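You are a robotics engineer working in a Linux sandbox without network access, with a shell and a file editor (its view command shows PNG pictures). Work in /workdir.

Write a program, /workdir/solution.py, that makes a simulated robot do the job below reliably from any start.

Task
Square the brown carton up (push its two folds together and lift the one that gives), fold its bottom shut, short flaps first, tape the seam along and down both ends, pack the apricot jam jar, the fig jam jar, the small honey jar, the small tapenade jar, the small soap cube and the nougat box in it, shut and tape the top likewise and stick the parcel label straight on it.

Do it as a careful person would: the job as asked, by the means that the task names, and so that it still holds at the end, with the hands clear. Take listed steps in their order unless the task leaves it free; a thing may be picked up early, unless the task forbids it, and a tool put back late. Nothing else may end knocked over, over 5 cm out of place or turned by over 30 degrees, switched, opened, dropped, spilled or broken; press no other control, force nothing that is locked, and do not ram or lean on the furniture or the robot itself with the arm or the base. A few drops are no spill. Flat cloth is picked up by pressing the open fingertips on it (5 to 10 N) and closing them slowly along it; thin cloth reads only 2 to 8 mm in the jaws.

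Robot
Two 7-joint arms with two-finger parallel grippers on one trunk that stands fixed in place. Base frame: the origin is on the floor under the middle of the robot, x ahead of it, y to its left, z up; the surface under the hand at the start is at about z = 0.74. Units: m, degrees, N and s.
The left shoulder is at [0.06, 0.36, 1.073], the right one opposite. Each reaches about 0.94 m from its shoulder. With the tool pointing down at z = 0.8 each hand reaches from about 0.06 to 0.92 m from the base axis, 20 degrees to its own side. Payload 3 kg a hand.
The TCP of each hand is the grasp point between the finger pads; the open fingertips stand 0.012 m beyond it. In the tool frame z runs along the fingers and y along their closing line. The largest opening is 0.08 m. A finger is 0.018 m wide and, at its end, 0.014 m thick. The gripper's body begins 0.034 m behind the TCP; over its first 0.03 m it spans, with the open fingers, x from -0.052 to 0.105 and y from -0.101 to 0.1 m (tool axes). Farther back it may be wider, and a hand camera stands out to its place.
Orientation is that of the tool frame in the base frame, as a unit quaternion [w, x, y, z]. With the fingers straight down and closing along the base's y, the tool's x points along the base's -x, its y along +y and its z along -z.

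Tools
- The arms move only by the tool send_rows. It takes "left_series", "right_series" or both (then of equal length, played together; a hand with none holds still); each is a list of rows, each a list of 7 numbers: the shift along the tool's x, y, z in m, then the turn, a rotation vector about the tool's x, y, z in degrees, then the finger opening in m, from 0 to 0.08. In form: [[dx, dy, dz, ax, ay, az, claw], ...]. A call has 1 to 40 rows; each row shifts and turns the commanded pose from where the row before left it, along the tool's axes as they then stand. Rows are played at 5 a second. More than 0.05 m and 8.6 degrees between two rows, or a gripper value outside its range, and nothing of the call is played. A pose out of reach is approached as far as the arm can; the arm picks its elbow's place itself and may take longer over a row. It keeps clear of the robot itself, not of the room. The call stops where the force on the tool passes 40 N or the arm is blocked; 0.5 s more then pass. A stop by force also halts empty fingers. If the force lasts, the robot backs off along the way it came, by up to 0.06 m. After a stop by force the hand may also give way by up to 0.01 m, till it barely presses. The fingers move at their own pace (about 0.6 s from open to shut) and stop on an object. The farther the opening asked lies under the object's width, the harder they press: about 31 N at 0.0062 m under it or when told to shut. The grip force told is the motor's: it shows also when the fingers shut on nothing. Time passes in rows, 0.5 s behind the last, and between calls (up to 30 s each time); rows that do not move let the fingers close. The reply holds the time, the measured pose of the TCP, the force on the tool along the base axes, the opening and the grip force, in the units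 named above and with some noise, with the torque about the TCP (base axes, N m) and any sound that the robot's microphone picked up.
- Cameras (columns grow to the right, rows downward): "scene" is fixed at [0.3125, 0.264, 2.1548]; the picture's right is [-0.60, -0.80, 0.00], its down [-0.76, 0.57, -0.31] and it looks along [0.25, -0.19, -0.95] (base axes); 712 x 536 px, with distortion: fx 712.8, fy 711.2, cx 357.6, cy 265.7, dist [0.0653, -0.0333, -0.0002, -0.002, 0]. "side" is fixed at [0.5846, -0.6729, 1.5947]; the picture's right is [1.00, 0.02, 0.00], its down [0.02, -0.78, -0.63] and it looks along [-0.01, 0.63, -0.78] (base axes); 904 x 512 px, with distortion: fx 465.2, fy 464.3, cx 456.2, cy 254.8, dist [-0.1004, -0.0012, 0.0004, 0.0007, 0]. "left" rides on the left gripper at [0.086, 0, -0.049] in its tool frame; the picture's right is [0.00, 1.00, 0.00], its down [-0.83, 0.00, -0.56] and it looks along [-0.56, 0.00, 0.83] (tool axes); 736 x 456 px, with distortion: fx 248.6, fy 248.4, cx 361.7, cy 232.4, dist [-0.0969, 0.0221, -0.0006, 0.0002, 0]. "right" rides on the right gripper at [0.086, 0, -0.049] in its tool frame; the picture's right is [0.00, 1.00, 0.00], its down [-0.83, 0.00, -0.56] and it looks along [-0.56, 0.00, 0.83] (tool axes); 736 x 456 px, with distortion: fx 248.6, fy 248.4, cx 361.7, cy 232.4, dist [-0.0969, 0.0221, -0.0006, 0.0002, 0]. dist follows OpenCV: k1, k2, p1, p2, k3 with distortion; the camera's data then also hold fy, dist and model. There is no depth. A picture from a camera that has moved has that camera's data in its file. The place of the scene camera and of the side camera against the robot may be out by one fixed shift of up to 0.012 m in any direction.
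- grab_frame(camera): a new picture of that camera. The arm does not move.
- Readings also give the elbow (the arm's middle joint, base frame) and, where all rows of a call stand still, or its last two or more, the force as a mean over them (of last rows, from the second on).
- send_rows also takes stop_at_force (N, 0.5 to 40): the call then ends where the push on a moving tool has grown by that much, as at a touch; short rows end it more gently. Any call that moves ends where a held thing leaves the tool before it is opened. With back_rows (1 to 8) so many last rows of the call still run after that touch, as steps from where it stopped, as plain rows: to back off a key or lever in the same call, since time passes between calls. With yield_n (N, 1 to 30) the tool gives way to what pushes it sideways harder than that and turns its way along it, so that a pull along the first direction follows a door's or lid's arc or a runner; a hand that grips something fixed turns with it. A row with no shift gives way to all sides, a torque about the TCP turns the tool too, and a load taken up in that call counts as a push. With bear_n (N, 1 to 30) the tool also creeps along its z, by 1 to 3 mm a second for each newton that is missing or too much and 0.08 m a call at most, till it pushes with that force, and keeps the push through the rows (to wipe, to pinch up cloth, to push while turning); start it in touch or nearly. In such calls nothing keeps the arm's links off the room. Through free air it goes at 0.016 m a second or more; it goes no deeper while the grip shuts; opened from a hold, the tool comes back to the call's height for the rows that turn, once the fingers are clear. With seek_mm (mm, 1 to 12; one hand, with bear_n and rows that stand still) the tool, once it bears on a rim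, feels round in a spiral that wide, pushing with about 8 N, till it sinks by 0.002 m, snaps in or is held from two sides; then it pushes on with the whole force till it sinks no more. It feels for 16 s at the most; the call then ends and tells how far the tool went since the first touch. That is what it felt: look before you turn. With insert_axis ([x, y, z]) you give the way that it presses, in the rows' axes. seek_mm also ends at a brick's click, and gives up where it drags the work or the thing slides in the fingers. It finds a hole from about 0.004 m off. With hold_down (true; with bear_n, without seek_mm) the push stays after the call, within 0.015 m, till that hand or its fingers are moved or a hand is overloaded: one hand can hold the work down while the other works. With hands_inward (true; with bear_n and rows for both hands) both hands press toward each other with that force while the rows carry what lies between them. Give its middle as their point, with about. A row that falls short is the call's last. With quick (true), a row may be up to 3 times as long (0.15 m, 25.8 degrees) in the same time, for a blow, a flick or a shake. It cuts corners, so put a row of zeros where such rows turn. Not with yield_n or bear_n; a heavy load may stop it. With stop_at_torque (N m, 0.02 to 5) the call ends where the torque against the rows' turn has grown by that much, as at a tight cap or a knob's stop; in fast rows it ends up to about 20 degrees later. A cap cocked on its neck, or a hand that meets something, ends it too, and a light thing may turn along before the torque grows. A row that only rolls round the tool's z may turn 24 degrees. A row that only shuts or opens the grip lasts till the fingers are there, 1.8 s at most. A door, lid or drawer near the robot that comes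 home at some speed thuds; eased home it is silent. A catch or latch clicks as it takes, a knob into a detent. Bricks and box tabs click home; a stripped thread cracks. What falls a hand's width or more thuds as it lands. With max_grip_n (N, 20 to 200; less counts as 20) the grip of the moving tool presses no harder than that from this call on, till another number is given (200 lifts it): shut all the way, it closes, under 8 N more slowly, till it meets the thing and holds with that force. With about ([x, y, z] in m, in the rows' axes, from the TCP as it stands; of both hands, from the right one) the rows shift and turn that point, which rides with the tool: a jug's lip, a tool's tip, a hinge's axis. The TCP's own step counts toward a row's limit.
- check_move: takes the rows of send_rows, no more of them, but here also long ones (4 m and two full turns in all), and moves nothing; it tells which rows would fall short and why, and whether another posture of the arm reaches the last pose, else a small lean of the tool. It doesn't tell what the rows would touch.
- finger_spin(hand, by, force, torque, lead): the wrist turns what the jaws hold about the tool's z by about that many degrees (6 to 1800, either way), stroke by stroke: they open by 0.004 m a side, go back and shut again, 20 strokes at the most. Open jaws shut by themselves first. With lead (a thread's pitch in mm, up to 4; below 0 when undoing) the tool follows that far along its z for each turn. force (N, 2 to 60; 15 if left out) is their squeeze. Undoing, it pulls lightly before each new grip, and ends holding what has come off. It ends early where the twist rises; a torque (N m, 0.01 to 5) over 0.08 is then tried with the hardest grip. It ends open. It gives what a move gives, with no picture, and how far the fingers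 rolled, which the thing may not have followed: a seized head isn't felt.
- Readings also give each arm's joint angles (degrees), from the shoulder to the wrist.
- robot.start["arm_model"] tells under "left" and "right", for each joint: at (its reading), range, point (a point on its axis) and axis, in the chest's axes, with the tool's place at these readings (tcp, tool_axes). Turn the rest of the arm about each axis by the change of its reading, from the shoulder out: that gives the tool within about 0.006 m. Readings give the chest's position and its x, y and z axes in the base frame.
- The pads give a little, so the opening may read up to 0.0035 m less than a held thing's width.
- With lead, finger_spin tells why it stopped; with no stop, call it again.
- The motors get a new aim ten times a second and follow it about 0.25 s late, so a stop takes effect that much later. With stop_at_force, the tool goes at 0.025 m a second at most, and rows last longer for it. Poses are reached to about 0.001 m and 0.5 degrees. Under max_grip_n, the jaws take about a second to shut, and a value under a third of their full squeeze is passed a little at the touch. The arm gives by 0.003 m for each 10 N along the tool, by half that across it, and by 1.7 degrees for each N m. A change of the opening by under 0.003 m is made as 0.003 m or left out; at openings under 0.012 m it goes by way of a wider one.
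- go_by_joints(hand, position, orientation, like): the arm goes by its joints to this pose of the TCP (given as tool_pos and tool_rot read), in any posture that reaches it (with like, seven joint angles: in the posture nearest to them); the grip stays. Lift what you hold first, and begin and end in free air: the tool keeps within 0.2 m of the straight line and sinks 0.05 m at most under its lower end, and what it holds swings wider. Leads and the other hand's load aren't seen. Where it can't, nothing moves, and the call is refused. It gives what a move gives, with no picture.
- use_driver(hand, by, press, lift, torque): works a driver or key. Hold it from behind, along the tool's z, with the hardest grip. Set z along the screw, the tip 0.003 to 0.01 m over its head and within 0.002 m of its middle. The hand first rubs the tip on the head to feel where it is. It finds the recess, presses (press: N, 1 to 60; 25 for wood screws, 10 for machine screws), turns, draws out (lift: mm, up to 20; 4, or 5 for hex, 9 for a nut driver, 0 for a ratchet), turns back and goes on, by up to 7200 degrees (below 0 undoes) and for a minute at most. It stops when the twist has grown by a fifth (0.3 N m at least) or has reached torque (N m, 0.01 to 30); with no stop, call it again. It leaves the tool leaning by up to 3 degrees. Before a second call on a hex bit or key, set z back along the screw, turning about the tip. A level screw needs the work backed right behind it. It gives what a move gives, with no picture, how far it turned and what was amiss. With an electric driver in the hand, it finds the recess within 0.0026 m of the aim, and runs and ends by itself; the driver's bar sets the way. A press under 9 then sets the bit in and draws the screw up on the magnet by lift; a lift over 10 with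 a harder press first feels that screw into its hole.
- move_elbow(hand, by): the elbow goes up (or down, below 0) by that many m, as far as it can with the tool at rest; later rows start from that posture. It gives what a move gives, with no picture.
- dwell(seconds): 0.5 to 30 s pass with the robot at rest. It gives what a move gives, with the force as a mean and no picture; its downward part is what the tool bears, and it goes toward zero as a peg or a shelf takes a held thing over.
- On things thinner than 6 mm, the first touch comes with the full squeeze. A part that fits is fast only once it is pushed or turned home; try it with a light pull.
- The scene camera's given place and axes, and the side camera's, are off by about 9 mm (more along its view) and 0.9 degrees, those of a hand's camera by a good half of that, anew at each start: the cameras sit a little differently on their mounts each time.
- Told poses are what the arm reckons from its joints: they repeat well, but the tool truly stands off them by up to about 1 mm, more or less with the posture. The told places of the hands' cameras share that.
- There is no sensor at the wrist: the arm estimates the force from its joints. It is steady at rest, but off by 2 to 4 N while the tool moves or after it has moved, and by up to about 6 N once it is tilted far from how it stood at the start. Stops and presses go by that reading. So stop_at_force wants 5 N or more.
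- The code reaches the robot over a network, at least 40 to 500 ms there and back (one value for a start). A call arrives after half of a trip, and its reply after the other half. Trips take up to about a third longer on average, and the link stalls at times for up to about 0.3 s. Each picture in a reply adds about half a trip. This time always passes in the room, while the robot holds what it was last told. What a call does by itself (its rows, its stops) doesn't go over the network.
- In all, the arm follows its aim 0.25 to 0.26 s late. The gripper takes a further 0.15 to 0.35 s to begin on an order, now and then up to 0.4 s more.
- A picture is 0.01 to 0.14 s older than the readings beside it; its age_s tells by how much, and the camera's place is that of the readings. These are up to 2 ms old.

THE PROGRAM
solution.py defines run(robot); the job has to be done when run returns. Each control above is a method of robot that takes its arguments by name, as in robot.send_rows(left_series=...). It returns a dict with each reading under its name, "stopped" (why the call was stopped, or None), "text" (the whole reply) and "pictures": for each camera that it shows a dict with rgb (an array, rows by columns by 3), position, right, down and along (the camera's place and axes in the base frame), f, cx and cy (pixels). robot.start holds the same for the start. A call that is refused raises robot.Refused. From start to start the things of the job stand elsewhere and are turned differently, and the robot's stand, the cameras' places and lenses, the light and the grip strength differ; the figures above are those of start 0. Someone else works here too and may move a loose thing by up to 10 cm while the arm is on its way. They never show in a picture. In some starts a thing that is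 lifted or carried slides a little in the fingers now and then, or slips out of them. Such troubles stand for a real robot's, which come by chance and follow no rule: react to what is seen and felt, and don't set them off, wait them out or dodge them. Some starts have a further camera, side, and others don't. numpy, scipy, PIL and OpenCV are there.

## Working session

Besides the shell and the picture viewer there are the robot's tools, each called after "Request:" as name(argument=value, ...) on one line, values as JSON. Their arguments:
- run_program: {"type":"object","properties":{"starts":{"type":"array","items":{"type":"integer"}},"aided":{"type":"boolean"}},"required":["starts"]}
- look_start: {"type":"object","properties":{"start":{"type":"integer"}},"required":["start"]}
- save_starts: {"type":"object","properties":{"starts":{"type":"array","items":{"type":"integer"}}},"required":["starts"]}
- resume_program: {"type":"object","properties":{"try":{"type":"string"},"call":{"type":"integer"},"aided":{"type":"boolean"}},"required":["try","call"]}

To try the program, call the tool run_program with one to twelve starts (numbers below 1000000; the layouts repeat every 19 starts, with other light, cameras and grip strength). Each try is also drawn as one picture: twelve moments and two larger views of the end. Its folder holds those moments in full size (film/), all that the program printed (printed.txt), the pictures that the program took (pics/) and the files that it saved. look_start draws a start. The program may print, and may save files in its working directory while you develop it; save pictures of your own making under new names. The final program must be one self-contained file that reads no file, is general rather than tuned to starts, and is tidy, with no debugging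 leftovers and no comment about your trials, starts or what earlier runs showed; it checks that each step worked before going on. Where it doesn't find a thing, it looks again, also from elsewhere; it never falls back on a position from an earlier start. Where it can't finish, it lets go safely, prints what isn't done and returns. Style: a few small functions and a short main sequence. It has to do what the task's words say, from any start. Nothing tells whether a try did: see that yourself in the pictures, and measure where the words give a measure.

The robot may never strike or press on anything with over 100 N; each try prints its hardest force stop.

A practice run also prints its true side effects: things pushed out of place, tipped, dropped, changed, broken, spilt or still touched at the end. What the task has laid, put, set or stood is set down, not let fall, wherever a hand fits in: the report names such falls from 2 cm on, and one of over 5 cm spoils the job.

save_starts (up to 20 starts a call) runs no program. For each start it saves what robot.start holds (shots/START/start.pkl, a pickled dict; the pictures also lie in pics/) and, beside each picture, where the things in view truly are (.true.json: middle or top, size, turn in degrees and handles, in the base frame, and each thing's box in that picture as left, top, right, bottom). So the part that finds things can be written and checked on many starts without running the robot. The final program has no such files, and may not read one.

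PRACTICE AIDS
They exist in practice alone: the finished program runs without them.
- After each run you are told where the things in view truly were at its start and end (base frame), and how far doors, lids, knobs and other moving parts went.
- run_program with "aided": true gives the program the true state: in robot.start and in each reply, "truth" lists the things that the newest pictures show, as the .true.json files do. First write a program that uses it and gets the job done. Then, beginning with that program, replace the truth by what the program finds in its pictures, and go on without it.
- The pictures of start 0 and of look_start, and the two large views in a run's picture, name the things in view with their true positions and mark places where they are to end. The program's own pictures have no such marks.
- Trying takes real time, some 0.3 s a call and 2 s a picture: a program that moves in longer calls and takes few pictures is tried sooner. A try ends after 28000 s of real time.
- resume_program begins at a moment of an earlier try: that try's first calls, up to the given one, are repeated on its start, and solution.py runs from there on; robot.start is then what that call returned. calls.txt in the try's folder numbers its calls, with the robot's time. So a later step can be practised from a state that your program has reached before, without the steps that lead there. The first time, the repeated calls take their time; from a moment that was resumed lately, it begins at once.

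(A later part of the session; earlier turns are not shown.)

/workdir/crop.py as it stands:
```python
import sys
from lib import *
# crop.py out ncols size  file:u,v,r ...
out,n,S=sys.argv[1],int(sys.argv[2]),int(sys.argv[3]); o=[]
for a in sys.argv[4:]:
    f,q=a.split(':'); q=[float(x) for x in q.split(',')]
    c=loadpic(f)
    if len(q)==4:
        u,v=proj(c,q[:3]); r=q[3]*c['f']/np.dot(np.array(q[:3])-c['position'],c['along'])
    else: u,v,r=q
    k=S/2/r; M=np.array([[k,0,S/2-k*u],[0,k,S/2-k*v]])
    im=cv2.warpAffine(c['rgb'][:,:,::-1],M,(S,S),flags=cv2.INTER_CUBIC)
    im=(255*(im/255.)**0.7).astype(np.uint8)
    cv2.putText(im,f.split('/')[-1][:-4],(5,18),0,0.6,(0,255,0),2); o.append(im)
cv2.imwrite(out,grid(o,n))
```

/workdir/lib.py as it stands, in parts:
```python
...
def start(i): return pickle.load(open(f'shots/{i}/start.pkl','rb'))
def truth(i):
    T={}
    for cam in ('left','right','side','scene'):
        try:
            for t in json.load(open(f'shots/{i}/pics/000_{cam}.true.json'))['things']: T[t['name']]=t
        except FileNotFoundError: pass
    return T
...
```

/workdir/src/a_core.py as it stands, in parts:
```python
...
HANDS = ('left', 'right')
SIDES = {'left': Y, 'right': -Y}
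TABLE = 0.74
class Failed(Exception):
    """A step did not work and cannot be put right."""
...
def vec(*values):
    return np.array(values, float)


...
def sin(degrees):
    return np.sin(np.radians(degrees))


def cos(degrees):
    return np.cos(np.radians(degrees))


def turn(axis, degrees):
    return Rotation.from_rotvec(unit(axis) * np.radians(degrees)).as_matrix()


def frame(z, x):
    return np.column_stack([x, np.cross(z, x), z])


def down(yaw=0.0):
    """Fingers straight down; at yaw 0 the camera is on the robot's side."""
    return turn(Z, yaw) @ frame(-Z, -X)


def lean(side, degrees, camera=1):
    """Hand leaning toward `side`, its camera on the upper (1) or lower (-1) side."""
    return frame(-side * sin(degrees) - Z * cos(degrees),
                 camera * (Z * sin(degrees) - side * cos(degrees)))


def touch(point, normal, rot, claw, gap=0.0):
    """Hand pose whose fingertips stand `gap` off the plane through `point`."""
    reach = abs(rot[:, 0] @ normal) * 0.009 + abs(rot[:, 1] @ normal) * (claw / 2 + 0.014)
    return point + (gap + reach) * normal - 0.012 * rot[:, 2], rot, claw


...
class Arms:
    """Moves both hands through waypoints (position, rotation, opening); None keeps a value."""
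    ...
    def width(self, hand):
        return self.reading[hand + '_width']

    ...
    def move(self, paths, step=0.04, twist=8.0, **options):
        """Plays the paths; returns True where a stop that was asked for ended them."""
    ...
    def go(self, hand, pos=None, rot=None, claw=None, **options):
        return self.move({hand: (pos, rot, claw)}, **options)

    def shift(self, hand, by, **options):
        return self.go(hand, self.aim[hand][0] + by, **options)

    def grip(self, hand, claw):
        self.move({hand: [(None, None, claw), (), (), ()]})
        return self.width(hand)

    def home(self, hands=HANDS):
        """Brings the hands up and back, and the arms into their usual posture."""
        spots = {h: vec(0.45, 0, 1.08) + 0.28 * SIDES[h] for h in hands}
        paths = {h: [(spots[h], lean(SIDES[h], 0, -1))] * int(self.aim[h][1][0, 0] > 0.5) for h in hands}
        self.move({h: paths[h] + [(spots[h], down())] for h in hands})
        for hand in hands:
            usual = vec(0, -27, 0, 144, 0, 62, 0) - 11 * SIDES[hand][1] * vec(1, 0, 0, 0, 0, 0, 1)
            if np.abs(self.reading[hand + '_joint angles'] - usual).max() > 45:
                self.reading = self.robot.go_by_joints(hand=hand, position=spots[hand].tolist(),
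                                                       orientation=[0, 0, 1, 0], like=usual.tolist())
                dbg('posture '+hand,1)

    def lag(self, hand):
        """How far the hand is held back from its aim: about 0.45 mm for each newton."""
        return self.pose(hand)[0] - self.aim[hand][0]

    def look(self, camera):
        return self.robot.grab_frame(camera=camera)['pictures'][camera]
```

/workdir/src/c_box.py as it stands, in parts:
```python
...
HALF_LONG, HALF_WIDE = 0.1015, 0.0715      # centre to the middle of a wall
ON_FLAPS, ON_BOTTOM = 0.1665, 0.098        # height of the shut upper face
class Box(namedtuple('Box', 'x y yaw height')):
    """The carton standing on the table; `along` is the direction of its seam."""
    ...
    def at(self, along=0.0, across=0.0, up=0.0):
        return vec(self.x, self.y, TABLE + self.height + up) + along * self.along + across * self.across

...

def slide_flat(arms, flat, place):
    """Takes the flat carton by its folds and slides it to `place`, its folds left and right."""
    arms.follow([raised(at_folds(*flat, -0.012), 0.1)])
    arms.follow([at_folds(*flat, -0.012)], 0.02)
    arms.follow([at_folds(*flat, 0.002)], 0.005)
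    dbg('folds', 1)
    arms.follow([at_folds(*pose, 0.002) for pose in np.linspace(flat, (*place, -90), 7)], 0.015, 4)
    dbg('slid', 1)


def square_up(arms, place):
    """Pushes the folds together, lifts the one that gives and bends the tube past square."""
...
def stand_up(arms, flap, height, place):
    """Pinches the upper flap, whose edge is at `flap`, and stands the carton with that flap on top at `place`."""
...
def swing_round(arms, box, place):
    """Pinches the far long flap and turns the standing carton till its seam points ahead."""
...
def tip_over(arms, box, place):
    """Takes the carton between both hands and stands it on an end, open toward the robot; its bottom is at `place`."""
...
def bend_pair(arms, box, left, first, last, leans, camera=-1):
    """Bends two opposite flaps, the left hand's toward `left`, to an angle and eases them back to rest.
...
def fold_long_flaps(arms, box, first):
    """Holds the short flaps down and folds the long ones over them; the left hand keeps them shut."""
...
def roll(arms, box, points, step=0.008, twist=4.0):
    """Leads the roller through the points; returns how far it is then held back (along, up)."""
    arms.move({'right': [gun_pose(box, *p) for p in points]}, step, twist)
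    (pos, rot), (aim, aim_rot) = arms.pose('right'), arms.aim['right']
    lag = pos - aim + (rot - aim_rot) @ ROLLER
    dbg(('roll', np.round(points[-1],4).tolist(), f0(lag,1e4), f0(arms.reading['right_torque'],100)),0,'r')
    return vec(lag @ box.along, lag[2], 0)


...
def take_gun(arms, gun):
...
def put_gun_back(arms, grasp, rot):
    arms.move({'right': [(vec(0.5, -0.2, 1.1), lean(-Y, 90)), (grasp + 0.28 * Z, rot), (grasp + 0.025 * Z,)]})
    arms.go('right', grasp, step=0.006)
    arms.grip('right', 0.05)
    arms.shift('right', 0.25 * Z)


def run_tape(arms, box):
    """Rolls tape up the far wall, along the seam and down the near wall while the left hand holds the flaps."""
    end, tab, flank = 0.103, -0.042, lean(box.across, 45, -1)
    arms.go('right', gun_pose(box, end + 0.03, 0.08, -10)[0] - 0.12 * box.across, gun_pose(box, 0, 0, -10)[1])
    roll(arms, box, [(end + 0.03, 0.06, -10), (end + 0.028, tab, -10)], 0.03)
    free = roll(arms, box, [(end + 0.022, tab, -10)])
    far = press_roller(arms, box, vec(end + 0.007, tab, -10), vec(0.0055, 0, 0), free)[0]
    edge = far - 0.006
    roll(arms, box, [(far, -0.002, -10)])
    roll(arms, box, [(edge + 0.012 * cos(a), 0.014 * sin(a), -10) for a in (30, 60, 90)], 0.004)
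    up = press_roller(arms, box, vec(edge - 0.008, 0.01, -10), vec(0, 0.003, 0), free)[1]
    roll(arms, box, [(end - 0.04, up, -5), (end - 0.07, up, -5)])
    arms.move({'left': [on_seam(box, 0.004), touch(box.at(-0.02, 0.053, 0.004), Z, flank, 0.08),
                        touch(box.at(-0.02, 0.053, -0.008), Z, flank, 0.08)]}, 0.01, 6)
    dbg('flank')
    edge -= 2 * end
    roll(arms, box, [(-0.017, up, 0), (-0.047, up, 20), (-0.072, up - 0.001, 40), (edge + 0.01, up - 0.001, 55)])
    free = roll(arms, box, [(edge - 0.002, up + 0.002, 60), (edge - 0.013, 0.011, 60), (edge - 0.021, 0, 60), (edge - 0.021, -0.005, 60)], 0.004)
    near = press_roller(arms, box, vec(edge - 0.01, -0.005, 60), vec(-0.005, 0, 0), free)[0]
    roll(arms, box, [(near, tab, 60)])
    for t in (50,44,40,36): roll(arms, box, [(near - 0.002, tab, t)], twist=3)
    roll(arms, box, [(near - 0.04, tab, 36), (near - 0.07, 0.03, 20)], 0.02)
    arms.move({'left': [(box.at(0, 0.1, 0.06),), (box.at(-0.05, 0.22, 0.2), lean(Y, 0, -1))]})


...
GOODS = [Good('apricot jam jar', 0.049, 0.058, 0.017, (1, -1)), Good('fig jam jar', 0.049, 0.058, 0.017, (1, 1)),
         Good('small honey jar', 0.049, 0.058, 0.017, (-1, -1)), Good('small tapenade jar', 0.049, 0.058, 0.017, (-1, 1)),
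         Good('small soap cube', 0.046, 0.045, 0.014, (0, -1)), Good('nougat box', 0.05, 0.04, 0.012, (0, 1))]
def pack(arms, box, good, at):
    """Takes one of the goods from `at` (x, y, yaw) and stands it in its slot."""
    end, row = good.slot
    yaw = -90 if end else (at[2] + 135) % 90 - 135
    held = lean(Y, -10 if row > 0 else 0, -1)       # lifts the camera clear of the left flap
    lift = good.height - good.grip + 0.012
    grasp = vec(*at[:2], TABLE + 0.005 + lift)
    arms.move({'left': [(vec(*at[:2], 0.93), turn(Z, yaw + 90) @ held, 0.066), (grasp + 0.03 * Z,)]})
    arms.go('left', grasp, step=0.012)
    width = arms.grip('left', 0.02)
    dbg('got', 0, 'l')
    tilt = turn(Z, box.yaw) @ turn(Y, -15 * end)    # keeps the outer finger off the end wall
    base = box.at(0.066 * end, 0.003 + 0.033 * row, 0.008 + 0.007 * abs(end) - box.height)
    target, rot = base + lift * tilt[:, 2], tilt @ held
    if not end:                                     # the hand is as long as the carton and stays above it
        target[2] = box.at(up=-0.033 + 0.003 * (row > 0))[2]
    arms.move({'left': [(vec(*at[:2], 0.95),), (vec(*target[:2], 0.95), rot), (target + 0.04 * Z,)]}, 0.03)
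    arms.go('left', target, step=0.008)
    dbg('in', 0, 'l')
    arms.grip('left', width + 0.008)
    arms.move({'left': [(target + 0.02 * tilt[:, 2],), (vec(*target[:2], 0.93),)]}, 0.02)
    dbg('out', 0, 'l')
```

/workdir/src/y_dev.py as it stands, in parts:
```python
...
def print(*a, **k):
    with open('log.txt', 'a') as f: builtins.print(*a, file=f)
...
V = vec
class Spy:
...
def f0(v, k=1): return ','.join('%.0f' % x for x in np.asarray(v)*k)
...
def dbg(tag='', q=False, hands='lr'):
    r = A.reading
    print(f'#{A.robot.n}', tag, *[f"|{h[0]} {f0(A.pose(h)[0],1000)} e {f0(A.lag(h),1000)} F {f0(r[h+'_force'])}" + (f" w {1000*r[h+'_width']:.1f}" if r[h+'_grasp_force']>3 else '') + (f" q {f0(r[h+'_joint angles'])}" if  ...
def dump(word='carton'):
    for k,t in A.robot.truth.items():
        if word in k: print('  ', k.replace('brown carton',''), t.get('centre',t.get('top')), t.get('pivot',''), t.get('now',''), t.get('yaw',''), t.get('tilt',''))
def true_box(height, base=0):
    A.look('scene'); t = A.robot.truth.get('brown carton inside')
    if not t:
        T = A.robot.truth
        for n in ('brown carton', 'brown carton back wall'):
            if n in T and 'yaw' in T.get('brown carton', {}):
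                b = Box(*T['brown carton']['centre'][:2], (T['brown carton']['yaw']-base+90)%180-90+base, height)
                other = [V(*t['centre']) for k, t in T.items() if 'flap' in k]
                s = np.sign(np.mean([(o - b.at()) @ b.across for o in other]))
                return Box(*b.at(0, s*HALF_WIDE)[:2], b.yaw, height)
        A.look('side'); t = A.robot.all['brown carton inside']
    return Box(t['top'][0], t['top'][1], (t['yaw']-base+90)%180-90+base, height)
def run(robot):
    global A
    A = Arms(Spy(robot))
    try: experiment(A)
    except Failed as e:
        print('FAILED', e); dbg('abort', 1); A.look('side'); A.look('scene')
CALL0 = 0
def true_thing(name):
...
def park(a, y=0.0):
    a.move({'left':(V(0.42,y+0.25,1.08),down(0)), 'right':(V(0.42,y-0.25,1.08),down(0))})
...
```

Request:
resume_program(try="036_start13", call=320, aided=true)

```text
start 13: the program ran to its end; ended at 657 s after 30 calls; force stops 0; side effects: none; picture: runs/040_start13/film.png
truly, at the start (base frame, m): brown carton middle [0.579, 0.154, 0.741], turned -90.0 degrees; apricot jam jar middle [0.694, 0.478, 0.774], turned -47.0 degrees; brown carton inside top [0.537, 0.154, 0.813], turned -90.0 degrees; fig jam jar middle [0.75, 0.419, 0.774], turned -47.0 degrees; small honey jar middle [0.756, 0.537, 0.774], turned -47.0 degrees; small tapenade jar middle [0.812, 0.477, 0.774], turned -47.0 degrees; small soap cube middle [0.632, 0.42, 0.767], turned -47.0 degrees; nougat box middle [0.688, 0.36, 0.765], turned -47.0 degrees; parcel label middle [0.64, -0.364, 0.815], turned -76.0 degrees; brown carton back top flap middle [0.663, 0.015, 0.75], turned to 0.0 degrees (shut 90.0, open 0.0); brown carton back wall middle [0.58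, 0.014, 0.75], turned to 178.0 degrees (shut 90.0, open 0.0); goods tray middle [0.722, 0.449, 0.748], turned -47.0 degrees; green tape gun middle [0.619, -0.202, 0.769], turned -2.0 degrees; brown carton back bottom flap middle [0.497, 0.013, 0.75], turned to 0.0 degrees (shut 90.0, open 0.0); brown carton front top flap middle [0.662, 0.155, 0.741], turned to 0.0 degrees (shut 90.0, open 0.0); brown carton left bottom flap middle [0.499, 0.183, 0.747], turned to 0.0 degrees (shut 90.0, open 0.0)
truly, at the end (base frame, m): brown carton middle [0.571, 0.113, 0.789], turned 0.0 degrees; parcel label middle [0.572, 0.07, 0.838], turned -90.0 degrees; brown carton left top flap middle [0.505, 0.041, 0.833], turned to 90.0 degrees (shut 90.0, open 0.0); brown carton front top flap middle [0.571, 0.077, 0.836], turned to 90.3 degrees (shut 90.0, open 0.0); brown carton left wall middle [0.47, 0.041, 0.789], turned to 89.7 degrees (shut 90.0, open 0.0); brown carton back top flap middle [0.572, 0.005, 0.836], turned to 90.2 degrees (shut 90.0, open 0.0); brown carton back wall middle [0.572, -0.03, 0.789], turned to 90.3 degrees (shut 90.0, open 0.0); brown carton right top flap middle [0.638, 0.041, 0.833], turned to 90.0 degrees (shut 90.0, open 0.0); brown carton right wall middle [0.673, 0.041, 0.789], turned to 89.7 degrees (shut 90.0, open 0.0); green tape gun middle [0.621, -0.198, 0.769], turned -2.0 degrees
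truly, parts that move: brown carton back top flap turns from 90 (shut) to 0 (open) degrees: 0 at the start, 0 to 90.2 on the way, 90.2 at the end; brown carton back wall turns from 90 (shut) to 0 (open) degrees: 178 at the start, 90.2 to 178 on the way, 90.3 at the end; brown carton back bottom flap turns from 90 (shut) to 0 (open) degrees: 0 at the start, 0 to 90 on the way, 90 at the end; brown carton front top flap turns from 90 (shut) to 0 (open) degrees: 0 at the start, 0 to 90.3 on the way, 90.3 at the end; brown carton left bottom flap turns from 90 (shut) to 0 (open) degrees: 0 at the start, 0 to 0 on the way, 0 at the end; brown carton left top flap turns from 90 (shut) to 0 (open) degrees: 90 at the start, 90 to 90 on the way, 90 at the end; brown carton left wall turns from 90 (shut) to 0 (open) degrees: 89.7 at the start, 89.7 to 89.7 on the way, 89.7 at the end; brown carton right top flap turns from 90 (shut) to 0 (open) degrees: 90 at the start, 90 to 90 on the way, 90 at the end
```

```bash
cd /workdir; ./L 200; P=$(ls -d runs/* | tail -1)/pics; python crop.py v/b.png 6 260 $(for f in $(ls $P/*right.png|tail -6); do echo $f:340,240,170; done) $(for f in $(ls $P/*side.png|tail -6); do echo $f:0.57,0.06,0.86,0.11; done) 
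```

```text
runs/040_start13 10:08:58
Box(x=np.float64(0.573), y=np.float64(0.04150000000000001), yaw=0.0, height=0.098) [ .64 -.364 -76. ]
#328 ('pinched', ([.643, -.362, .826], -76.0, 2), [.105, -.683, 1.0489]) |r 594,-374,834 e -1,1,-1 F 1,2,-0 w .3 q 84,-89,-113,136,-158,30,-25 | th 90 BB:90 BT:90 FT:90 LT:90 RT:90 t90
#332 ('over', ([.592, .07, .913], -90.0, 59), [.374, -.4031, 1.1541]) |r 564,70,957 e -1,1,-0 F -1,1,-1 w .3 q 157,-75,-91,116,-117,86,6 | th 90 BT:90 FT:90 LT:90 RT:90 t90
#335 ('touch', ([.595, .069, .884], -90.0, 55), [.3759, -.4011, 1.145]) |r 565,70,925 e -0,0,0 F -0,2,0 w .3 q 158,-76,-94,116,-119,84,8 | th 90 BT:90 FT:90 LT:90 RT:90 t90
#338 ('half', ([.581, .069, .865], -90.0, 28), [.378, -.3999, 1.134]) |r 536,70,888 e -1,0,1 F 1,2,1 w .3 q 158,-77,-98,120,-122,84,13 | th 90 BT:90 FT:90 LT:90 RT:90 t90
#341 ('down', ([.58, .07, .855], -90.0, 6), [.3801, -.3959, 1.1271]) |r 534,70,867 e -1,1,0 F 1,1,-0 w .3 q 159,-78,-100,120,-124,83,14 | th 90 BT:90 FT:90 LT:90 RT:90 t90
#344 ('open', ([.577, .07, .853], -90.0, 8), [.3801, -.3958, 1.1278]) |r 534,70,869 e -1,1,0 F 1,1,1 q 159,-78,-100,120,-123,83,14 | th 90 BT:90 FT:90 LT:90 RT:90 t90
#347 ('back1', ([.572, .07, .838], -90.0, 0), [.38, -.3981, 1.1279]) |r 514,69,867 e -1,-0,-0 F 0,2,0 q 159,-78,-99,122,-124,85,16 | th 90 BT:90 FT:90 LT:90 RT:90 t90
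#350 ('back2', ([.572, .07, .838], -90.0, 0), [.3781, -.3979, 1.1382]) |r 489,69,878 e -1,-0,1 F -0,3,-1 q 158,-76,-98,126,-122,87,18 | th 90 BT:90 FT:90 LT:90 RT:90 t90
```

View /workdir/v/b.png

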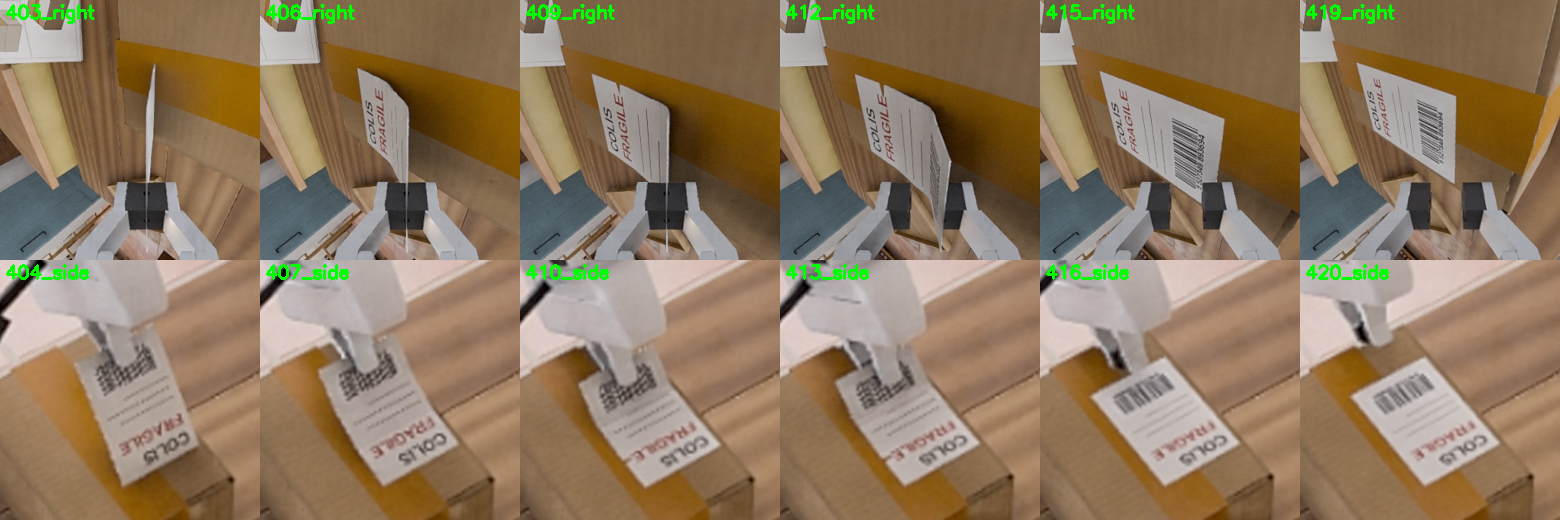

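```bash
cd /workdir; df -h . | tail -1; python -c "
import cv2,scipy;print(cv2.__version__,scipy.__version__,hasattr(cv2,'SIFT_create'))"; python - <<'E'
from lib import *
for i in range(19):
    T=truth(i); c=T.get('brown carton'); g=T.get('green tape gun'); t=T.get('goods tray'); l=T.get('parcel label'); s=start(i)
    f=lambda t:('%.2f %.2f %4.0f'%(*t['centre'][:2],t['yaw'])) if t else '   -   '
    a=np.radians(c['yaw']); u=np.array([np.cos(a),np.sin(a)]); m=np.array(c['centre'][:2])+0.07*u
    print(i,'flat %.2f %.2f %4.0f'%(*m,c['yaw']),'far %.2f'%max((m+0.17*u)[0],(m-0.17*u)[0]),c['centre'][2],'| gun',f(g),'| tray',f(t),'| lab',f(l),'|',np.round(s['chest position'],3),list(s['pictures']))
E
cat sq.py | head -70
```

```text
/dev/vda        252G  1.9G   80G   3% /
4.12.0 1.16.1 True
0 flat 0.59 -0.00  -55 far 0.69 0.741 | gun    -    | tray    -    | lab 0.62 -0.45  -99 | [-0.    -0.     1.073] ['scene', 'right', 'left', 'side']
1 flat 0.64 -0.08  -71 far 0.69 0.741 | gun 0.66 -0.32    1 | tray    -    | lab 0.74 -0.51  -87 | [0.    0.    1.073] ['scene', 'right', 'left', 'side']
2 flat 0.63 0.02  -81 far 0.65 0.741 | gun    -    | tray    -    | lab 0.71 -0.40  -87 | [ 0.    -0.     1.073] ['scene', 'right', 'left', 'side']
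3 flat 0.63 -0.10 -123 far 0.72 0.741 | gun    -    | tray    -    | lab 0.69 -0.51  -92 | [0.    0.    1.073] ['scene', 'right', 'left', 'side']
4 flat 0.61 -0.03 -119 far 0.70 0.741 | gun 0.67 -0.34   -4 | tray 0.74 0.33   93 | lab 0.67 -0.51  -89 | [-0.    -0.     1.073] ['scene', 'right', 'left', 'side']
5 flat 0.63 0.04  -69 far 0.69 0.741 | gun    -    | tray    -    | lab 0.73 -0.41  -88 | [-0.    -0.     1.073] ['scene', 'right', 'left', 'side']
6 flat 0.58 -0.17  -71 far 0.64 0.741 | gun    -    | tray 0.71 0.19   12 | lab 0.65 -0.57  -73 | [-0.     0.     1.073] ['scene', 'right', 'left', 'side']
7 flat 0.62 -0.03 -103 far 0.65 0.741 | gun    -    | tray    -    | lab 0.71 -0.51  -90 | [0.    0.    1.073] ['scene', 'right', 'left', 'side']
def square(b, c, tops):
    u = V(0,-1,0)
    Lf = c - 0.1*u; H = c + 0.1*u
    def pl(d, z=0., a=0.):
        R = turn(X, -a) @ frame(-Z, -u)
        return (Lf + d*u + (0.0012+z+0.018*np.sin(np.radians(a)))*Z - R @ V(-0.009, 0, 0.012), R, 0.06)
    def pr(th, beta=20, sq=0., press=0., z=0.):
        t = np.radians(th); R = turn(X, -beta) @ frame(-Z, u)
        C = H + (0.14*np.cos(t) + 0.003*np.sin(t) - sq)*u + (0.0068 + 0.14*np.sin(t) - press + z)*Z
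        return (C - R @ V(-0.009, 0, 0.0015), R, 0.06)
    b.move(left=pl(-0.012,0.1), right=pr(2,0,-0.015,z=0.1))
    b.move(left=pl(-0.012), right=pr(2,0,-0.015), v=0.02); b.look('scene')
    b.move(left=[pl(0.003),pl(0.003,0.02),pl(0.009,0.02)], right=[pr(2,0,0.003),pr(2,0,0.003,z=0.02),pr(2,0,0.009,z=0.02)], v=0.003); b.show('air')
    b.move(left=pl(0.006), right=pr(20,0,0.006), v=0.005); b.show(20)
    for th in (30,45):
        b.move(left=pl(0.004), right=pr(th,th-20,0.004), v=0.008); b.show(th)
    sh = 0.08*u; H += sh; Lf += sh
    b.move(left=pl(0.004,0,15), right=pr(45,25,0.004), v=0.01); b.show('shift')
    for th in (55,65,75,85,95,102):
        t = np.radians(th); back = max(0, 0.0273 - 0.0655/np.tan(t))
        b.move(left=pl(0.003-back,0,15), right=pr(th, min(40,25+(th-45)/40*15), 0.003, min(1,(th-50)/35)*0.009), v=0.008); b.show(th)
    b.look('side')
    b.go('left', b.aim['left'][0] - 0.03*u + 0.02*Z, v=0.01); b.go('left', b.aim['left'][0] - 0.15*u + 0.2*Z); b.show()
    th0 = 105
    for top in tops:
        for th in range(th0, top+1, 5):
            b.move(right=pr(th, 40, 0.002, 0.009 - 0.006*max(0,(th-100)/50)), v=0.012)
            if th%20==10 or th==top: b.show(th, hands='r')
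        b.look('side')
        for th in list(range(top-10, 75, -10)):
            b.move(right=pr(th, 40, 0.0, 0.003), v=0.008); b.show(th, hands='r')
    b.go('right', b.aim['right'][0]+0.03*u+0.05*Z, v=0.005); b.look('scene'); b.show()Traceback (most recent call last):
  File "<stdin>", line 5, in <module>
TypeError: 'NoneType' object is not subscriptable
```

```bash
cd /workdir; python - <<'E'
s=open('src/a_core.py').read()
i=s.index('    def home('); j=s.index('    def lag(')
s=s[:i]+'''    def park(self, spots):
        """Brings the hands up to the spots, fingers down and open, and the arms into their usual posture."""
        paths = {}
        for hand, spot in spots.items():
            pos, rot = self.aim[hand]
            paths[hand] = [(vec(*pos[:2], max(pos[2], min(pos[2] + 0.06, spot[2]))),)]
            if rot[0, 0] > 0.5:
                paths[hand].append((spot, lean(SIDES[hand], 0, -1)))
            paths[hand].append((spot, down(), 0.08))
        self.move(paths)
        for hand, spot in spots.items():
            usual = vec(0, -20, 0, 135, 0, 62, 0) - 15 * SIDES[hand][1] * vec(1, 0, 0, 0, 0, 0, 1)
            if np.abs(self.reading[hand + '_joint angles'] - usual).max() > 50:
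                self.reading = self.robot.go_by_joints(hand=hand, position=spot.tolist(),
                                                       orientation=[0, 0, 1, 0], like=usual.tolist())
                dbg('posture '+hand,1)

    def home(self, *hands):
        self.park({h: vec(0.45, 0, 1.08) + 0.28 * SIDES[h] for h in hands or HANDS})

'''+s[j:]
open('src/a_core.py','w').write(s)

s=open('src/c_box.py').read()
s=s.replace('''    roll(arms, box, [(end + 0.03, 0.06, -10), (end + 0.028, tab, -10)], 0.03)''','''    roll(arms, box, [(end + 0.03, 0.06, -10), (end + 0.028, tab, -10)], 0.03)''')
s=s.replace("vec(0.0055, 0, 0), free)","vec(0.006, 0, 0), free)").replace("edge = far - 0.006","edge = far - 0.0055").replace("vec(-0.005, 0, 0), free)","vec(-0.0055, 0, 0), free)")
s=s.replace("    for t in (50,44,40,36): roll(arms, box, [(near - 0.002, tab, t)], twist=3)\n","    roll(arms, box, [(near - 0.002, tab, 46), (near - 0.002, tab, 36)], twist=3)\n")
s=s.replace('''    dbg(('roll', np.round(points[-1],4).tolist(), f0(lag,1e4), f0(arms.reading['right_torque'],100)),0,'r')''','''    dbg(('roll', f0(points[-1][:2],1e3), f0(lag,1e4)),0,'')''')
s=s.replace('''def slide_flat(arms, flat, place):''','''def pull_nearer(arms, flat, by):
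    """Presses on the middle of the flat carton and draws it toward the robot."""
    middle = vec(*flat[:2], TABLE + 0.0065 + 0.012)
    arms.move({'right': [(middle + 0.1 * Z, down(), 0.08), (middle + 0.01 * Z,)]})
    arms.move({'right': [(middle - 0.003 * Z,), (middle - 0.003 * Z - by * X,)]}, 0.01)
    dbg('pulled')
    arms.shift('right', 0.1 * Z)


def slide_flat(arms, flat, place):''')
s+='''

# ---------------------------------------------------------------- label

def pitched(ahead, degrees):
    """Hand pointing ahead and down, one finger above the other."""
    return frame(ahead * cos(degrees) - Z * sin(degrees), np.cross(ahead, Z))


def take_label(arms, label):
    """Pinches the end that overhangs the feeder and peels the label off."""
    ahead = turn(Z, label[2]) @ X
    rot = pitched(ahead, 33)
    grasp = vec(*label[:2], TABLE + 0.0775) - 0.019 * ahead - 0.032 * rot[:, 2]
    arms.move({'right': [(grasp - 0.05 * ahead + 0.15 * Z, pitched(ahead, 90), 0.06), (grasp - 0.05 * rot[:, 2], rot)]})
    eyes_snap('label_near', 'right')
    arms.go('right', grasp, step=0.01)
    arms.grip('right', 0.0)
    dbg('pinched', 1, 'r')
    arms.move({'right': [(grasp + 0.05 * Z + 0.018 * ahead,), (grasp + 0.13 * Z + 0.025 * ahead,)]}, 0.008)
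    eyes_snap('label_held', 'right')


def lay_label(arms, box):
    """Sets the free end down first, lowers the rest after it and draws the finger out from under it."""
    rot = pitched(box.along, 50)

    def hold(along, up, claw=0.0):
        return box.at(along, 0.028, up) - 0.012 * rot[:, 2], rot, claw
    arms.move({'right': hold(0, 0.11)}, 0.02)
    dbg('over', 1, 'r')
    arms.move({'right': [hold(0, 0.078), hold(-0.016, 0.06), hold(-0.028, 0.04), hold(-0.031, 0.02),
                         hold(-0.031, 0.022, 0.016), (), (), (), hold(-0.05, 0.02, 0.016), hold(-0.075, 0.03, 0.016)]}, 0.005)
    arms.shift('right', 0.08 * Z)


def press_label(arms, box):
    """Presses the label on from its middle outward."""
    path = []
    for along in (0, 0.025, 0.047, -0.025, -0.047):
        path += [touch(box.at(along, 0.028, up), Z, down(box.yaw), 0.03) for up in (0.01, -0.003, -0.003, 0.01)]
    arms.move({'right': [touch(box.at(0, 0.028, 0.05), Z, down(box.yaw), 0.03)]})
    arms.move({'right': path}, 0.007)
'''
open('src/c_box.py','w').write(s)

s=open('src/y_dev.py').read()
s=s[:s.index('def true_box')]
s=s.replace("""def run(robot):
    global A
    A = Arms(Spy(robot))
    try: experiment(A)
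    except Failed as e:
        print('FAILED', e); dbg('abort', 1); A.look('side'); A.look('scene')
""","""def run(robot):
    global A
    A = Arms(Spy(robot))
    try: experiment(A)
    except (Failed, robot.Refused) as e:
        print('FAILED', e); dbg('abort', 1); eyes_snap('abort', 'scene', 'left', 'right')
""")
s+='''import json
def eyes_snap(tag, *cams):
    T = {}
    for c in cams:
        p = A.look(c); T.update(A.robot.truth)
        with open('looks.jsonl', 'a') as f:
            f.write(json.dumps(dict(tag=tag, cam=c, call=A.robot.n, position=list(map(float,p['position'])), truth=A.robot.truth,
                   pose=[A.pose(h)[0].tolist()+A.pose(h)[1].ravel().tolist()+[A.width(h)] for h in HANDS]))+'\\n')
    A.robot.truth = T
    return T
def true_thing(name, tag, *cams):
    T = eyes_snap(tag, *cams)
    if name not in T: T = eyes_snap(tag, 'scene')
    if name not in T: raise Failed('no '+name)
    return V(*T[name]['centre'][:2], T[name]['yaw'])
def true_box(guess, top, tag):
    A.park({h: V(guess.x-0.02, guess.y, TABLE+top+0.17)+0.2*SIDES[h] for h in HANDS})
    T = eyes_snap(tag, 'left', 'right'); t = T.get('brown carton inside'); base = round(guess.yaw/90)*90
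    if t: b = Box(t['top'][0], t['top'][1], (t['yaw']-base+90)%180-90+base, guess.height)
    else:
        b = Box(*T['brown carton']['centre'][:2], (T['brown carton']['yaw']-base+90)%180-90+base, guess.height)
        s = np.sign((V(*T['brown carton back wall']['centre']) - b.at()) @ b.across)
        b = Box(*b.at(0, s*HALF_WIDE)[:2], b.yaw, b.height)
    dbg((tag, f0(b[:2],1000), round(b.yaw), 'off', f0(V(*b[:2])-guess[:2],1000)),0,'')
    return b
def true_flat(tag):
    c = true_thing('brown carton', tag, 'left', 'right'); return c+V(0.07*cos(c[2]),0.07*sin(c[2]),0)
ENDS=[(10,28),(0,14)]
def st_calib(a):
    a.home(); eyes_snap('cal','left','right')
    for x,y,z,yaw,tilt in ((0.58,0.36,1.0,60,0),(0.66,0.3,0.98,0,34),(0.58,0.24,1.0,-60,0),(0.52,0.36,0.98,0,0)):
        a.move({h:(V(x,y*s[1],z),turn(Z,yaw*s[1])@lean(-X,-tilt,-1)) for h,s in SIDES.items()}); eyes_snap('cal','left','right')
    a.park({h:V(0.58,0.16*s[1],1.04) for h,s in SIDES.items()})
def st_square(a):
    flat=true_flat('flat'); T=a.robot.all
    left=min(T[g.name]['centre'][1] for g in GOODS)-0.055; right=T['green tape gun']['centre'][1]+0.0625
    mid=(left+right)/2; y0=float(np.clip(mid-0.02,-0.08,0.01)); print(flat,left,right,mid,y0)
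    far=flat[0]+0.17*abs(cos(flat[2]))
    if far>0.75:
        a.home('left'); pull_nearer(a,flat,far-0.73); a.park({h:V(0.58,0.16*s[1],1.04) for h,s in SIDES.items()}); flat=true_flat('flat'); print(flat)
    slide_flat(a,flat,(0.62,mid)); x,y=square_up(a,(0.62,mid))
    a.park({h:V(x-0.04,y,1.06)+0.2*s for h,s in SIDES.items()})
    c=true_thing('brown carton','tube','left','right'); dbg(('tube',c,x,y),0,'')
    a.home('left')
    stand_up(a, V(c[0]-0.119,c[1],0.885), ON_FLAPS, (0.57+HALF_WIDE,y0))
    return Box(0.57,y0,90,ON_FLAPS)
def st_bottom(a,box):
    place=box[:2]
    box=true_box(box,0.235,'b_open')
    bend_pair(a, box, box.along, 0, 118, [(75,75)]*2, 1)
    box=true_box(box,0.235,'b_short'); a.home('left')
    box=true_box(swing_round(a, box, place),0.235,'b_swung')
    fold_long_flaps(a, box, 0); st_tape(a,box)
    return true_box(box,ON_FLAPS,'b_taped')
def st_tape(a,box):
    a.home('right'); gun=true_thing('green tape gun','gun_far','right')
    a.go('right',V(gun[0],gun[1],0.94),down(gun[2])); gun=true_thing('green tape gun','gun','right')
    held=take_gun(a, gun); run_tape(a, box); put_gun_back(a,*held)
def st_flip(a,box,y0):
    tip_over(a, box, (0.61,y0)); a.park({h:V(0.5,y0,1.1)+0.2*s for h,s in SIDES.items()}); eyes_snap('on_end','left','right'); dump('left top flap'); dump('right top flap')
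    a.home('left')
    stand_up(a, V(0.61-ON_FLAPS,y0,TABLE+0.2045), ON_BOTTOM, (0.57+HALF_LONG,y0))
    return true_box(Box(0.57,y0,0,ON_BOTTOM),0.168,'t_open')
def over_ends(a,box):
    a.move({'left':(box.at(-0.15,0.15,0.17),down(0)), 'right':(box.at(0.1,-0.15,0.17),down(90))})
def st_spread(a,box):
    bend_pair(a, box, box.across, 0, -148, [(0,5)]*2)
    box=true_box(box,0.168,'t_long'); over_ends(a,box)
    bend_pair(a, box, -box.along, 0, -100, ENDS)
    return true_box(box,0.168,'t_spread')
def st_pack(a,box):
    a.home('right')
    for g in GOODS:
        t=a.robot.all[g.name]['centre']
        a.go('left',V(t[0]-0.03,t[1],0.96),down(0),0.08); at=true_thing(g.name,'good_far','left'); pack(a, box, g, at)
        a.go('left',box.at(-0.01,0,0.16),down(0),0.08); T=eyes_snap('packed','left'); t=T.get(g.name); print(g.name, t and (f0(V(*t['centre'])-box.at(),1000),t['yaw'],t['tilt']))
    return true_box(box,0.168,'t_packed')
def st_top(a,box):
    over_ends(a,box); bend_pair(a, box, -box.along, -50, 116, ENDS)
    box=true_box(box,0.168,'t_short')
    bend_pair(a, box, box.across, -80, 0, [(35,35)]*2)
    box=true_box(box,0.168,'t_raised')
    fold_long_flaps(a, box, -30); st_tape(a,box)
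    return true_box(box,ON_BOTTOM,'t_taped')
def st_label(a,box):
    a.home(); t=true_thing('parcel label','label_far','right')
    a.go('right',V(t[0]-0.03,t[1],0.96),down(0)); t=true_thing('parcel label','label','right')+V(0,0,90)
    take_label(a,t); lay_label(a,box); box=true_box(box,ON_BOTTOM,'laid'); a.home('left'); press_label(a,box)
    true_box(box,ON_BOTTOM,'done'); dump('label')
def whole(a):
    st_calib(a); box=st_square(a); y0=box.y
    box=st_bottom(a,box); box=st_flip(a,box,y0); box=st_spread(a,box); box=st_pack(a,box); box=st_top(a,box); st_label(a,box)
'''
open('src/y_dev.py','w').write(s)
s=open('src/c_box.py').read()
s=s.replace("""    arms.move({'left': [(vec(*at[:2], 0.93), turn(Z, yaw + 90) @ held, 0.066), (grasp + 0.03 * Z,)]})
""","""    arms.move({'left': [(vec(*at[:2], 0.93), turn(Z, yaw + 90) @ held, 0.066), (grasp + 0.07 * Z,)]})
    eyes_snap('good_near', 'left')
    arms.go('left', grasp + 0.03 * Z)
""")
open('src/c_box.py','w').write(s)
E
cat > e.py <<'E'
CALL0=0
def experiment(a): whole(a)
E
./B
```

```text
(no output)
```

Request:
run_program(starts=[13,11,6], aided=true)

```text
start 13: the program crashed; ended at 0 s after 0 calls; force stops 0; side effects: none; picture: runs/041_start13/film.png
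truly, at the start (base frame, m): brown carton middle [0.579, 0.154, 0.741], turned -90.0 degrees; apricot jam jar middle [0.694, 0.478, 0.774], turned -47.0 degrees; brown carton inside top [0.537, 0.154, 0.813], turned -90.0 degrees; fig jam jar middle [0.75, 0.419, 0.774], turned -47.0 degrees; small honey jar middle [0.756, 0.537, 0.774], turned -47.0 degrees; small tapenade jar middle [0.812, 0.477, 0.774], turned -47.0 degrees; small soap cube middle [0.632, 0.42, 0.767], turned -47.0 degrees; nougat box middle [0.688, 0.36, 0.765], turned -47.0 degrees; parcel label middle [0.64, -0.364, 0.815], turned -76.0 degrees; brown carton back top flap middle [0.663, 0.015, 0.75], turned to 0.0 degrees (shut 90.0, open 0.0); brown carton back wall middle [0.58, 0.014, 0.75], turned to 178.0 degrees (shut 90.0, open 0.0); goods tray middle [0.722, 0.449, 0.748], turned -47.0 degrees; green tape gun middle [0.619, -0.202, 0.769], turned -2.0 degrees; brown carton back bottom flap middle [0.497, 0.013, 0.75], turned to 0.0 degrees (shut 90.0, open 0.0); brown carton front top flap middle [0.662, 0.155, 0.741], turned to 0.0 degrees (shut 90.0, open 0.0); brown carton left bottom flap middle [0.499, 0.183, 0.747], turned to 0.0 degrees (shut 90.0, open 0.0)
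truly, at the end (base frame, m): brown carton middle [0.579, 0.154, 0.741], turned -90.0 degrees; apricot jam jar middle [0.694, 0.478, 0.774], turned -47.0 degrees; brown carton inside top [0.537, 0.154, 0.813], turned -90.0 degrees; fig jam jar middle [0.75, 0.419, 0.774], turned -47.0 degrees; small honey jar middle [0.756, 0.537, 0.774], turned -47.0 degrees; small tapenade jar middle [0.812, 0.477, 0.774], turned -47.0 degrees; small soap cube middle [0.632, 0.42, 0.767], turned -47.0 degrees; nougat box middle [0.688, 0.36, 0.765], turned -47.0 degrees; parcel label middle [0.64, -0.364, 0.815], turned -76.0 degrees; brown carton back top flap middle [0.663, 0.015, 0.75], turned to 0.0 degrees (shut 90.0, open 0.0); brown carton back wall middle [0.58, 0.014, 0.75], turned to 178.0 degrees (shut 90.0, open 0.0); goods tray middle [0.722, 0.449, 0.748], turned -47.0 degrees; green tape gun middle [0.619, -0.202, 0.769], turned -2.0 degrees; brown carton back bottom flap middle [0.497, 0.013, 0.75], turned to 0.0 degrees (shut 90.0, open 0.0); brown carton front top flap middle [0.662, 0.155, 0.741], turned to 0.0 degrees (shut 90.0, open 0.0); brown carton left bottom flap middle [0.499, 0.183, 0.747], turned to 0.0 degrees (shut 90.0, open 0.0)
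truly, parts that move: brown carton back top flap turns from 90 (shut) to 0 (open) degrees: 0 at the start, 0 to 0 on the way, 0 at the end; brown carton back wall turns from 90 (shut) to 0 (open) degrees: 178 at the start, 178 to 178 on the way, 178 at the end; brown carton back bottom flap turns from 90 (shut) to 0 (open) degrees: 0 at the start, 0 to 0 on the way, 0 at the end; brown carton front top flap turns from 90 (shut) to 0 (open) degrees: 0 at the start, 0 to 0 on the way, 0 at the end; brown carton left bottom flap turns from 90 (shut) to 0 (open) degrees: 0 at the start, 0 to 0 on the way, 0 at the end
Traceback (most recent call last):
KeyError: 'run'

start 11: the program crashed; ended at 0 s after 0 calls; force stops 0; side effects: none; picture: runs/041_start11/film.png
truly, at the start (base frame, m): brown carton middle [0.611, 0.073, 0.741], turned -16.0 degrees; apricot jam jar middle [0.775, 0.374, 0.774], turned -108.0 degrees; brown carton inside top [0.599, 0.033, 0.813], turned -16.0 degrees; fig jam jar middle [0.75, 0.296, 0.774], turned -108.0 degrees; small honey jar middle [0.856, 0.348, 0.774], turned -108.0 degrees; small tapenade jar middle [0.831, 0.27, 0.774], turned -108.0 degrees; small soap cube middle [0.694, 0.4, 0.767], turned -108.0 degrees; nougat box middle [0.669, 0.321, 0.765], turned -108.0 degrees; parcel label middle [0.674, -0.517, 0.815], turned -78.0 degrees; green tape gun middle [0.648, -0.298, 0.769], turned 0.0 degrees; brown carton front bottom flap middle [0.588, -0.006, 0.741], turned to 0.0 degrees (shut 90.0, open 0.0); brown carton left bottom flap middle [0.56, 0.005, 0.747], turned to 0.0 degrees (shut 90.0, open 0.0); brown carton back bottom flap middle [0.723, -0.045, 0.75], turned to 0.0 degrees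 (shut 90.0, open 0.0); brown carton left top flap middle [0.604, 0.158, 0.747], turned to 0.0 degrees (shut 90.0, open 0.0); brown carton right bottom flap middle [0.753, -0.05, 0.744], turned to -0.0 degrees (shut 90.0, open 0.0); brown carton front top flap middle [0.634, 0.153, 0.741], turned to 0.0 degrees (shut 90.0, open 0.0)
truly, at the end (base frame, m): brown carton middle [0.611, 0.073, 0.741], turned -16.0 degrees; apricot jam jar middle [0.775, 0.374, 0.774], turned -108.0 degrees; brown carton inside top [0.599, 0.033, 0.813], turned -16.0 degrees; fig jam jar middle [0.75, 0.296, 0.774], turned -108.0 degrees; small honey jar middle [0.856, 0.348, 0.774], turned -108.0 degrees; small tapenade jar middle [0.831, 0.27, 0.774], turned -108.0 degrees; small soap cube middle [0.694, 0.4, 0.767], turned -108.0 degrees; nougat box middle [0.669, 0.321, 0.765], turned -108.0 degrees; parcel label middle [0.674, -0.517, 0.815], turned -78.0 degrees; green tape gun middle [0.648, -0.298, 0.769], turned 0.0 degrees; brown carton front bottom flap middle [0.588, -0.006, 0.741], turned to 0.0 degrees (shut 90.0, open 0.0); brown carton left bottom flap middle [0.56, 0.005, 0.747], turned to 0.0 degrees (shut 90.0, open 0.0); brown carton back bottom flap middle [0.723, -0.045, 0.75], turned to 0.0 degrees (shut 90.0, open 0.0); brown carton left top flap middle [0.604, 0.158, 0.747], turned to 0.0 degrees (shut 90.0, open 0.0); brown carton right bottom flap middle [0.753, -0.05, 0.744], turned to -0.0 degrees (shut 90.0, open 0.0); brown carton front top flap middle [0.634, 0.153, 0.741], turned to 0.0 degrees (shut 90.0, open 0.0)
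truly, parts that move: brown carton front bottom flap turns from 90 (shut) to 0 (open) degrees: 0 at the start, 0 to 0 on the way, 0 at the end; brown carton left bottom flap turns from 90 (shut) to 0 (open) degrees: 0 at the start, 0 to 0 on the way, 0 at the end; brown carton back bottom flap turns from 90 (shut) to 0 (open) degrees: 0 at the start, 0 to 0 on the way, 0 at the end; brown carton left top flap turns from 90 (shut) to 0 (open) degrees: 0 at the start, 0 to 0 on the way, 0 at the end; brown carton right bottom flap turns from 90 (shut) to 0 (open) degrees: -0 at the start, -0 to -0 on the way, -0 at the end; brown carton front top flap turns from 90 (shut) to 0 (open) degrees: 0 at the start, 0 to 0 on the way, 0 at the end
Traceback (most recent call last):
KeyError: 'run'

start 6: the program crashed; ended at 0 s after 0 calls; force stops 0; side effects: none; picture: runs/041_start6/film.png
truly, at the start (base frame, m): brown carton middle [0.562, -0.103, 0.741], turned -71.0 degrees; apricot jam jar middle [0.667, 0.182, 0.774], turned 12.0 degrees; brown carton inside top [0.523, -0.117, 0.813], turned -71.0 degrees; fig jam jar middle [0.747, 0.199, 0.774], turned 12.0 degrees; small honey jar middle [0.649, 0.265, 0.774], turned 12.0 degrees; small tapenade jar middle [0.729, 0.282, 0.774], turned 12.0 degrees; small soap cube middle [0.685, 0.099, 0.767], turned 12.0 degrees; nougat box middle [0.765, 0.116, 0.765], turned 12.0 degrees; parcel label middle [0.653, -0.568, 0.815], turned -73.0 degrees; goods tray middle [0.707, 0.191, 0.748], turned 12.0 degrees; brown carton back bottom flap middle [0.53, -0.262, 0.75], turned to 0.0 degrees (shut 90.0, open 0.0); brown carton front bottom flap middle [0.484, -0.13, 0.741], turned to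 0.0 degrees (shut 90.0, open 0.0); brown carton left bottom flap middle [0.477, -0.101, 0.747], turned to 0.0 degrees (shut 90.0, open 0.0); brown carton left top flap middle [0.627, -0.048, 0.747], turned to 0.0 degrees (shut 90.0, open 0.0); brown carton back wall middle [0.608, -0.235, 0.75], turned to 178.0 degrees (shut 90.0, open 0.0); brown carton left wall middle [0.552, -0.075, 0.747], turned to 2.0 degrees (shut 90.0, open 0.0)
truly, at the end (base frame, m): brown carton middle [0.562, -0.103, 0.741], turned -71.0 degrees; apricot jam jar middle [0.667, 0.182, 0.774], turned 12.0 degrees; brown carton inside top [0.523, -0.117, 0.813], turned -71.0 degrees; fig jam jar middle [0.747, 0.199, 0.774], turned 12.0 degrees; small honey jar middle [0.649, 0.265, 0.774], turned 12.0 degrees; small tapenade jar middle [0.729, 0.282, 0.774], turned 12.0 degrees; small soap cube middle [0.685, 0.099, 0.767], turned 12.0 degrees; nougat box middle [0.765, 0.116, 0.765], turned 12.0 degrees; parcel label middle [0.653, -0.568, 0.815], turned -73.0 degrees; goods tray middle [0.707, 0.191, 0.748], turned 12.0 degrees; brown carton back bottom flap middle [0.53, -0.262, 0.75], turned to 0.0 degrees (shut 90.0, open 0.0); brown carton front bottom flap middle [0.484, -0.13, 0.741], turned to 0.0 degrees (shut 90.0, open 0.0); brown carton left bottom flap middle [0.477, -0.101, 0.747], turned to 0.0 degrees (shut 90.0, open 0.0); brown carton left top flap middle [0.627, -0.048, 0.747], turned to 0.0 degrees (shut 90.0, open 0.0); brown carton back wall middle [0.608, -0.235, 0.75], turned to 178.0 degrees (shut 90.0, open 0.0); brown carton left wall middle [0.552, -0.075, 0.747], turned to 2.0 degrees (shut 90.0, open 0.0)
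truly, parts that move: brown carton back bottom flap turns from 90 (shut) to 0 (open) degrees: 0 at the start, 0 to 0 on the way, 0 at the end; brown carton front bottom flap turns from 90 (shut) to 0 (open) degrees: 0 at the start, 0 to 0 on the way, 0 at the end; brown carton left bottom flap turns from 90 (shut) to 0 (open) degrees: 0 at the start, 0 to 0 on the way, 0 at the end; brown carton left top flap turns from 90 (shut) to 0 (open) degrees: 0 at the start, 0 to 0 on the way, 0 at the end; brown carton back wall turns from 90 (shut) to 0 (open) degrees: 178 at the start, 178 to 178 on the way, 178 at the end; brown carton left wall turns from 90 (shut) to 0 (open) degrees: 2 at the start, 2 to 2 on the way, 2 at the end
Traceback (most recent call last):
KeyError: 'run'
```

```bash
cd /workdir; cat >> src/y_dev.py <<'E'
def run(robot):
    global A
    A = Arms(Spy(robot))
    try: experiment(A)
    except (Failed, robot.Refused) as e:
        print('FAILED', e); dbg('abort', 1); eyes_snap('abort', 'scene', 'left', 'right')
E
cat > chk.py <<'E'
import symtable, builtins, sys, runpy
f=sys.argv[1] if len(sys.argv)>1 else 'solution.py'
src=open(f).read(); g=runpy.run_path(f); assert 'run' in g
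used=set()
def walk(t):
    for s in t.get_symbols():
        if s.is_global() and s.is_referenced():
            used.add(s.get_name())
            if s.get_name() not in g and not hasattr(builtins,s.get_name()) and s.get_name() not in ('A','E'): print('UNDEFINED',s.get_name(),'in',t.get_name())
    for c in t.get_children(): walk(c)
walk(symtable.symtable(src,f,'exec'))
if len(sys.argv)>2: print('unused',[k for k in g if k not in used and not k.startswith('__')])
E
cat > B <<'E'
#!/bin/bash
cat src/*.py e.py > solution.py; python chk.py
E
cat > L <<'E'
#!/bin/bash
# L [width] [run dir]
R=${2:-$(ls -d runs/* | tail -1)}; echo $R $(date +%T); cat $(find $R -name log.txt) | grep -v "NOTE [0-9]* \['heard: rip[, rip]*'\]" | sed -e 's/[BFLR][BT]:-\?0 //g' -e 's/ 0\./ ./g;s/-0\./-./g;s/\[0\./[./g;s/  */ /g' | cut -c1-${1:-220}
E
./B
```

```text
(no output)
```

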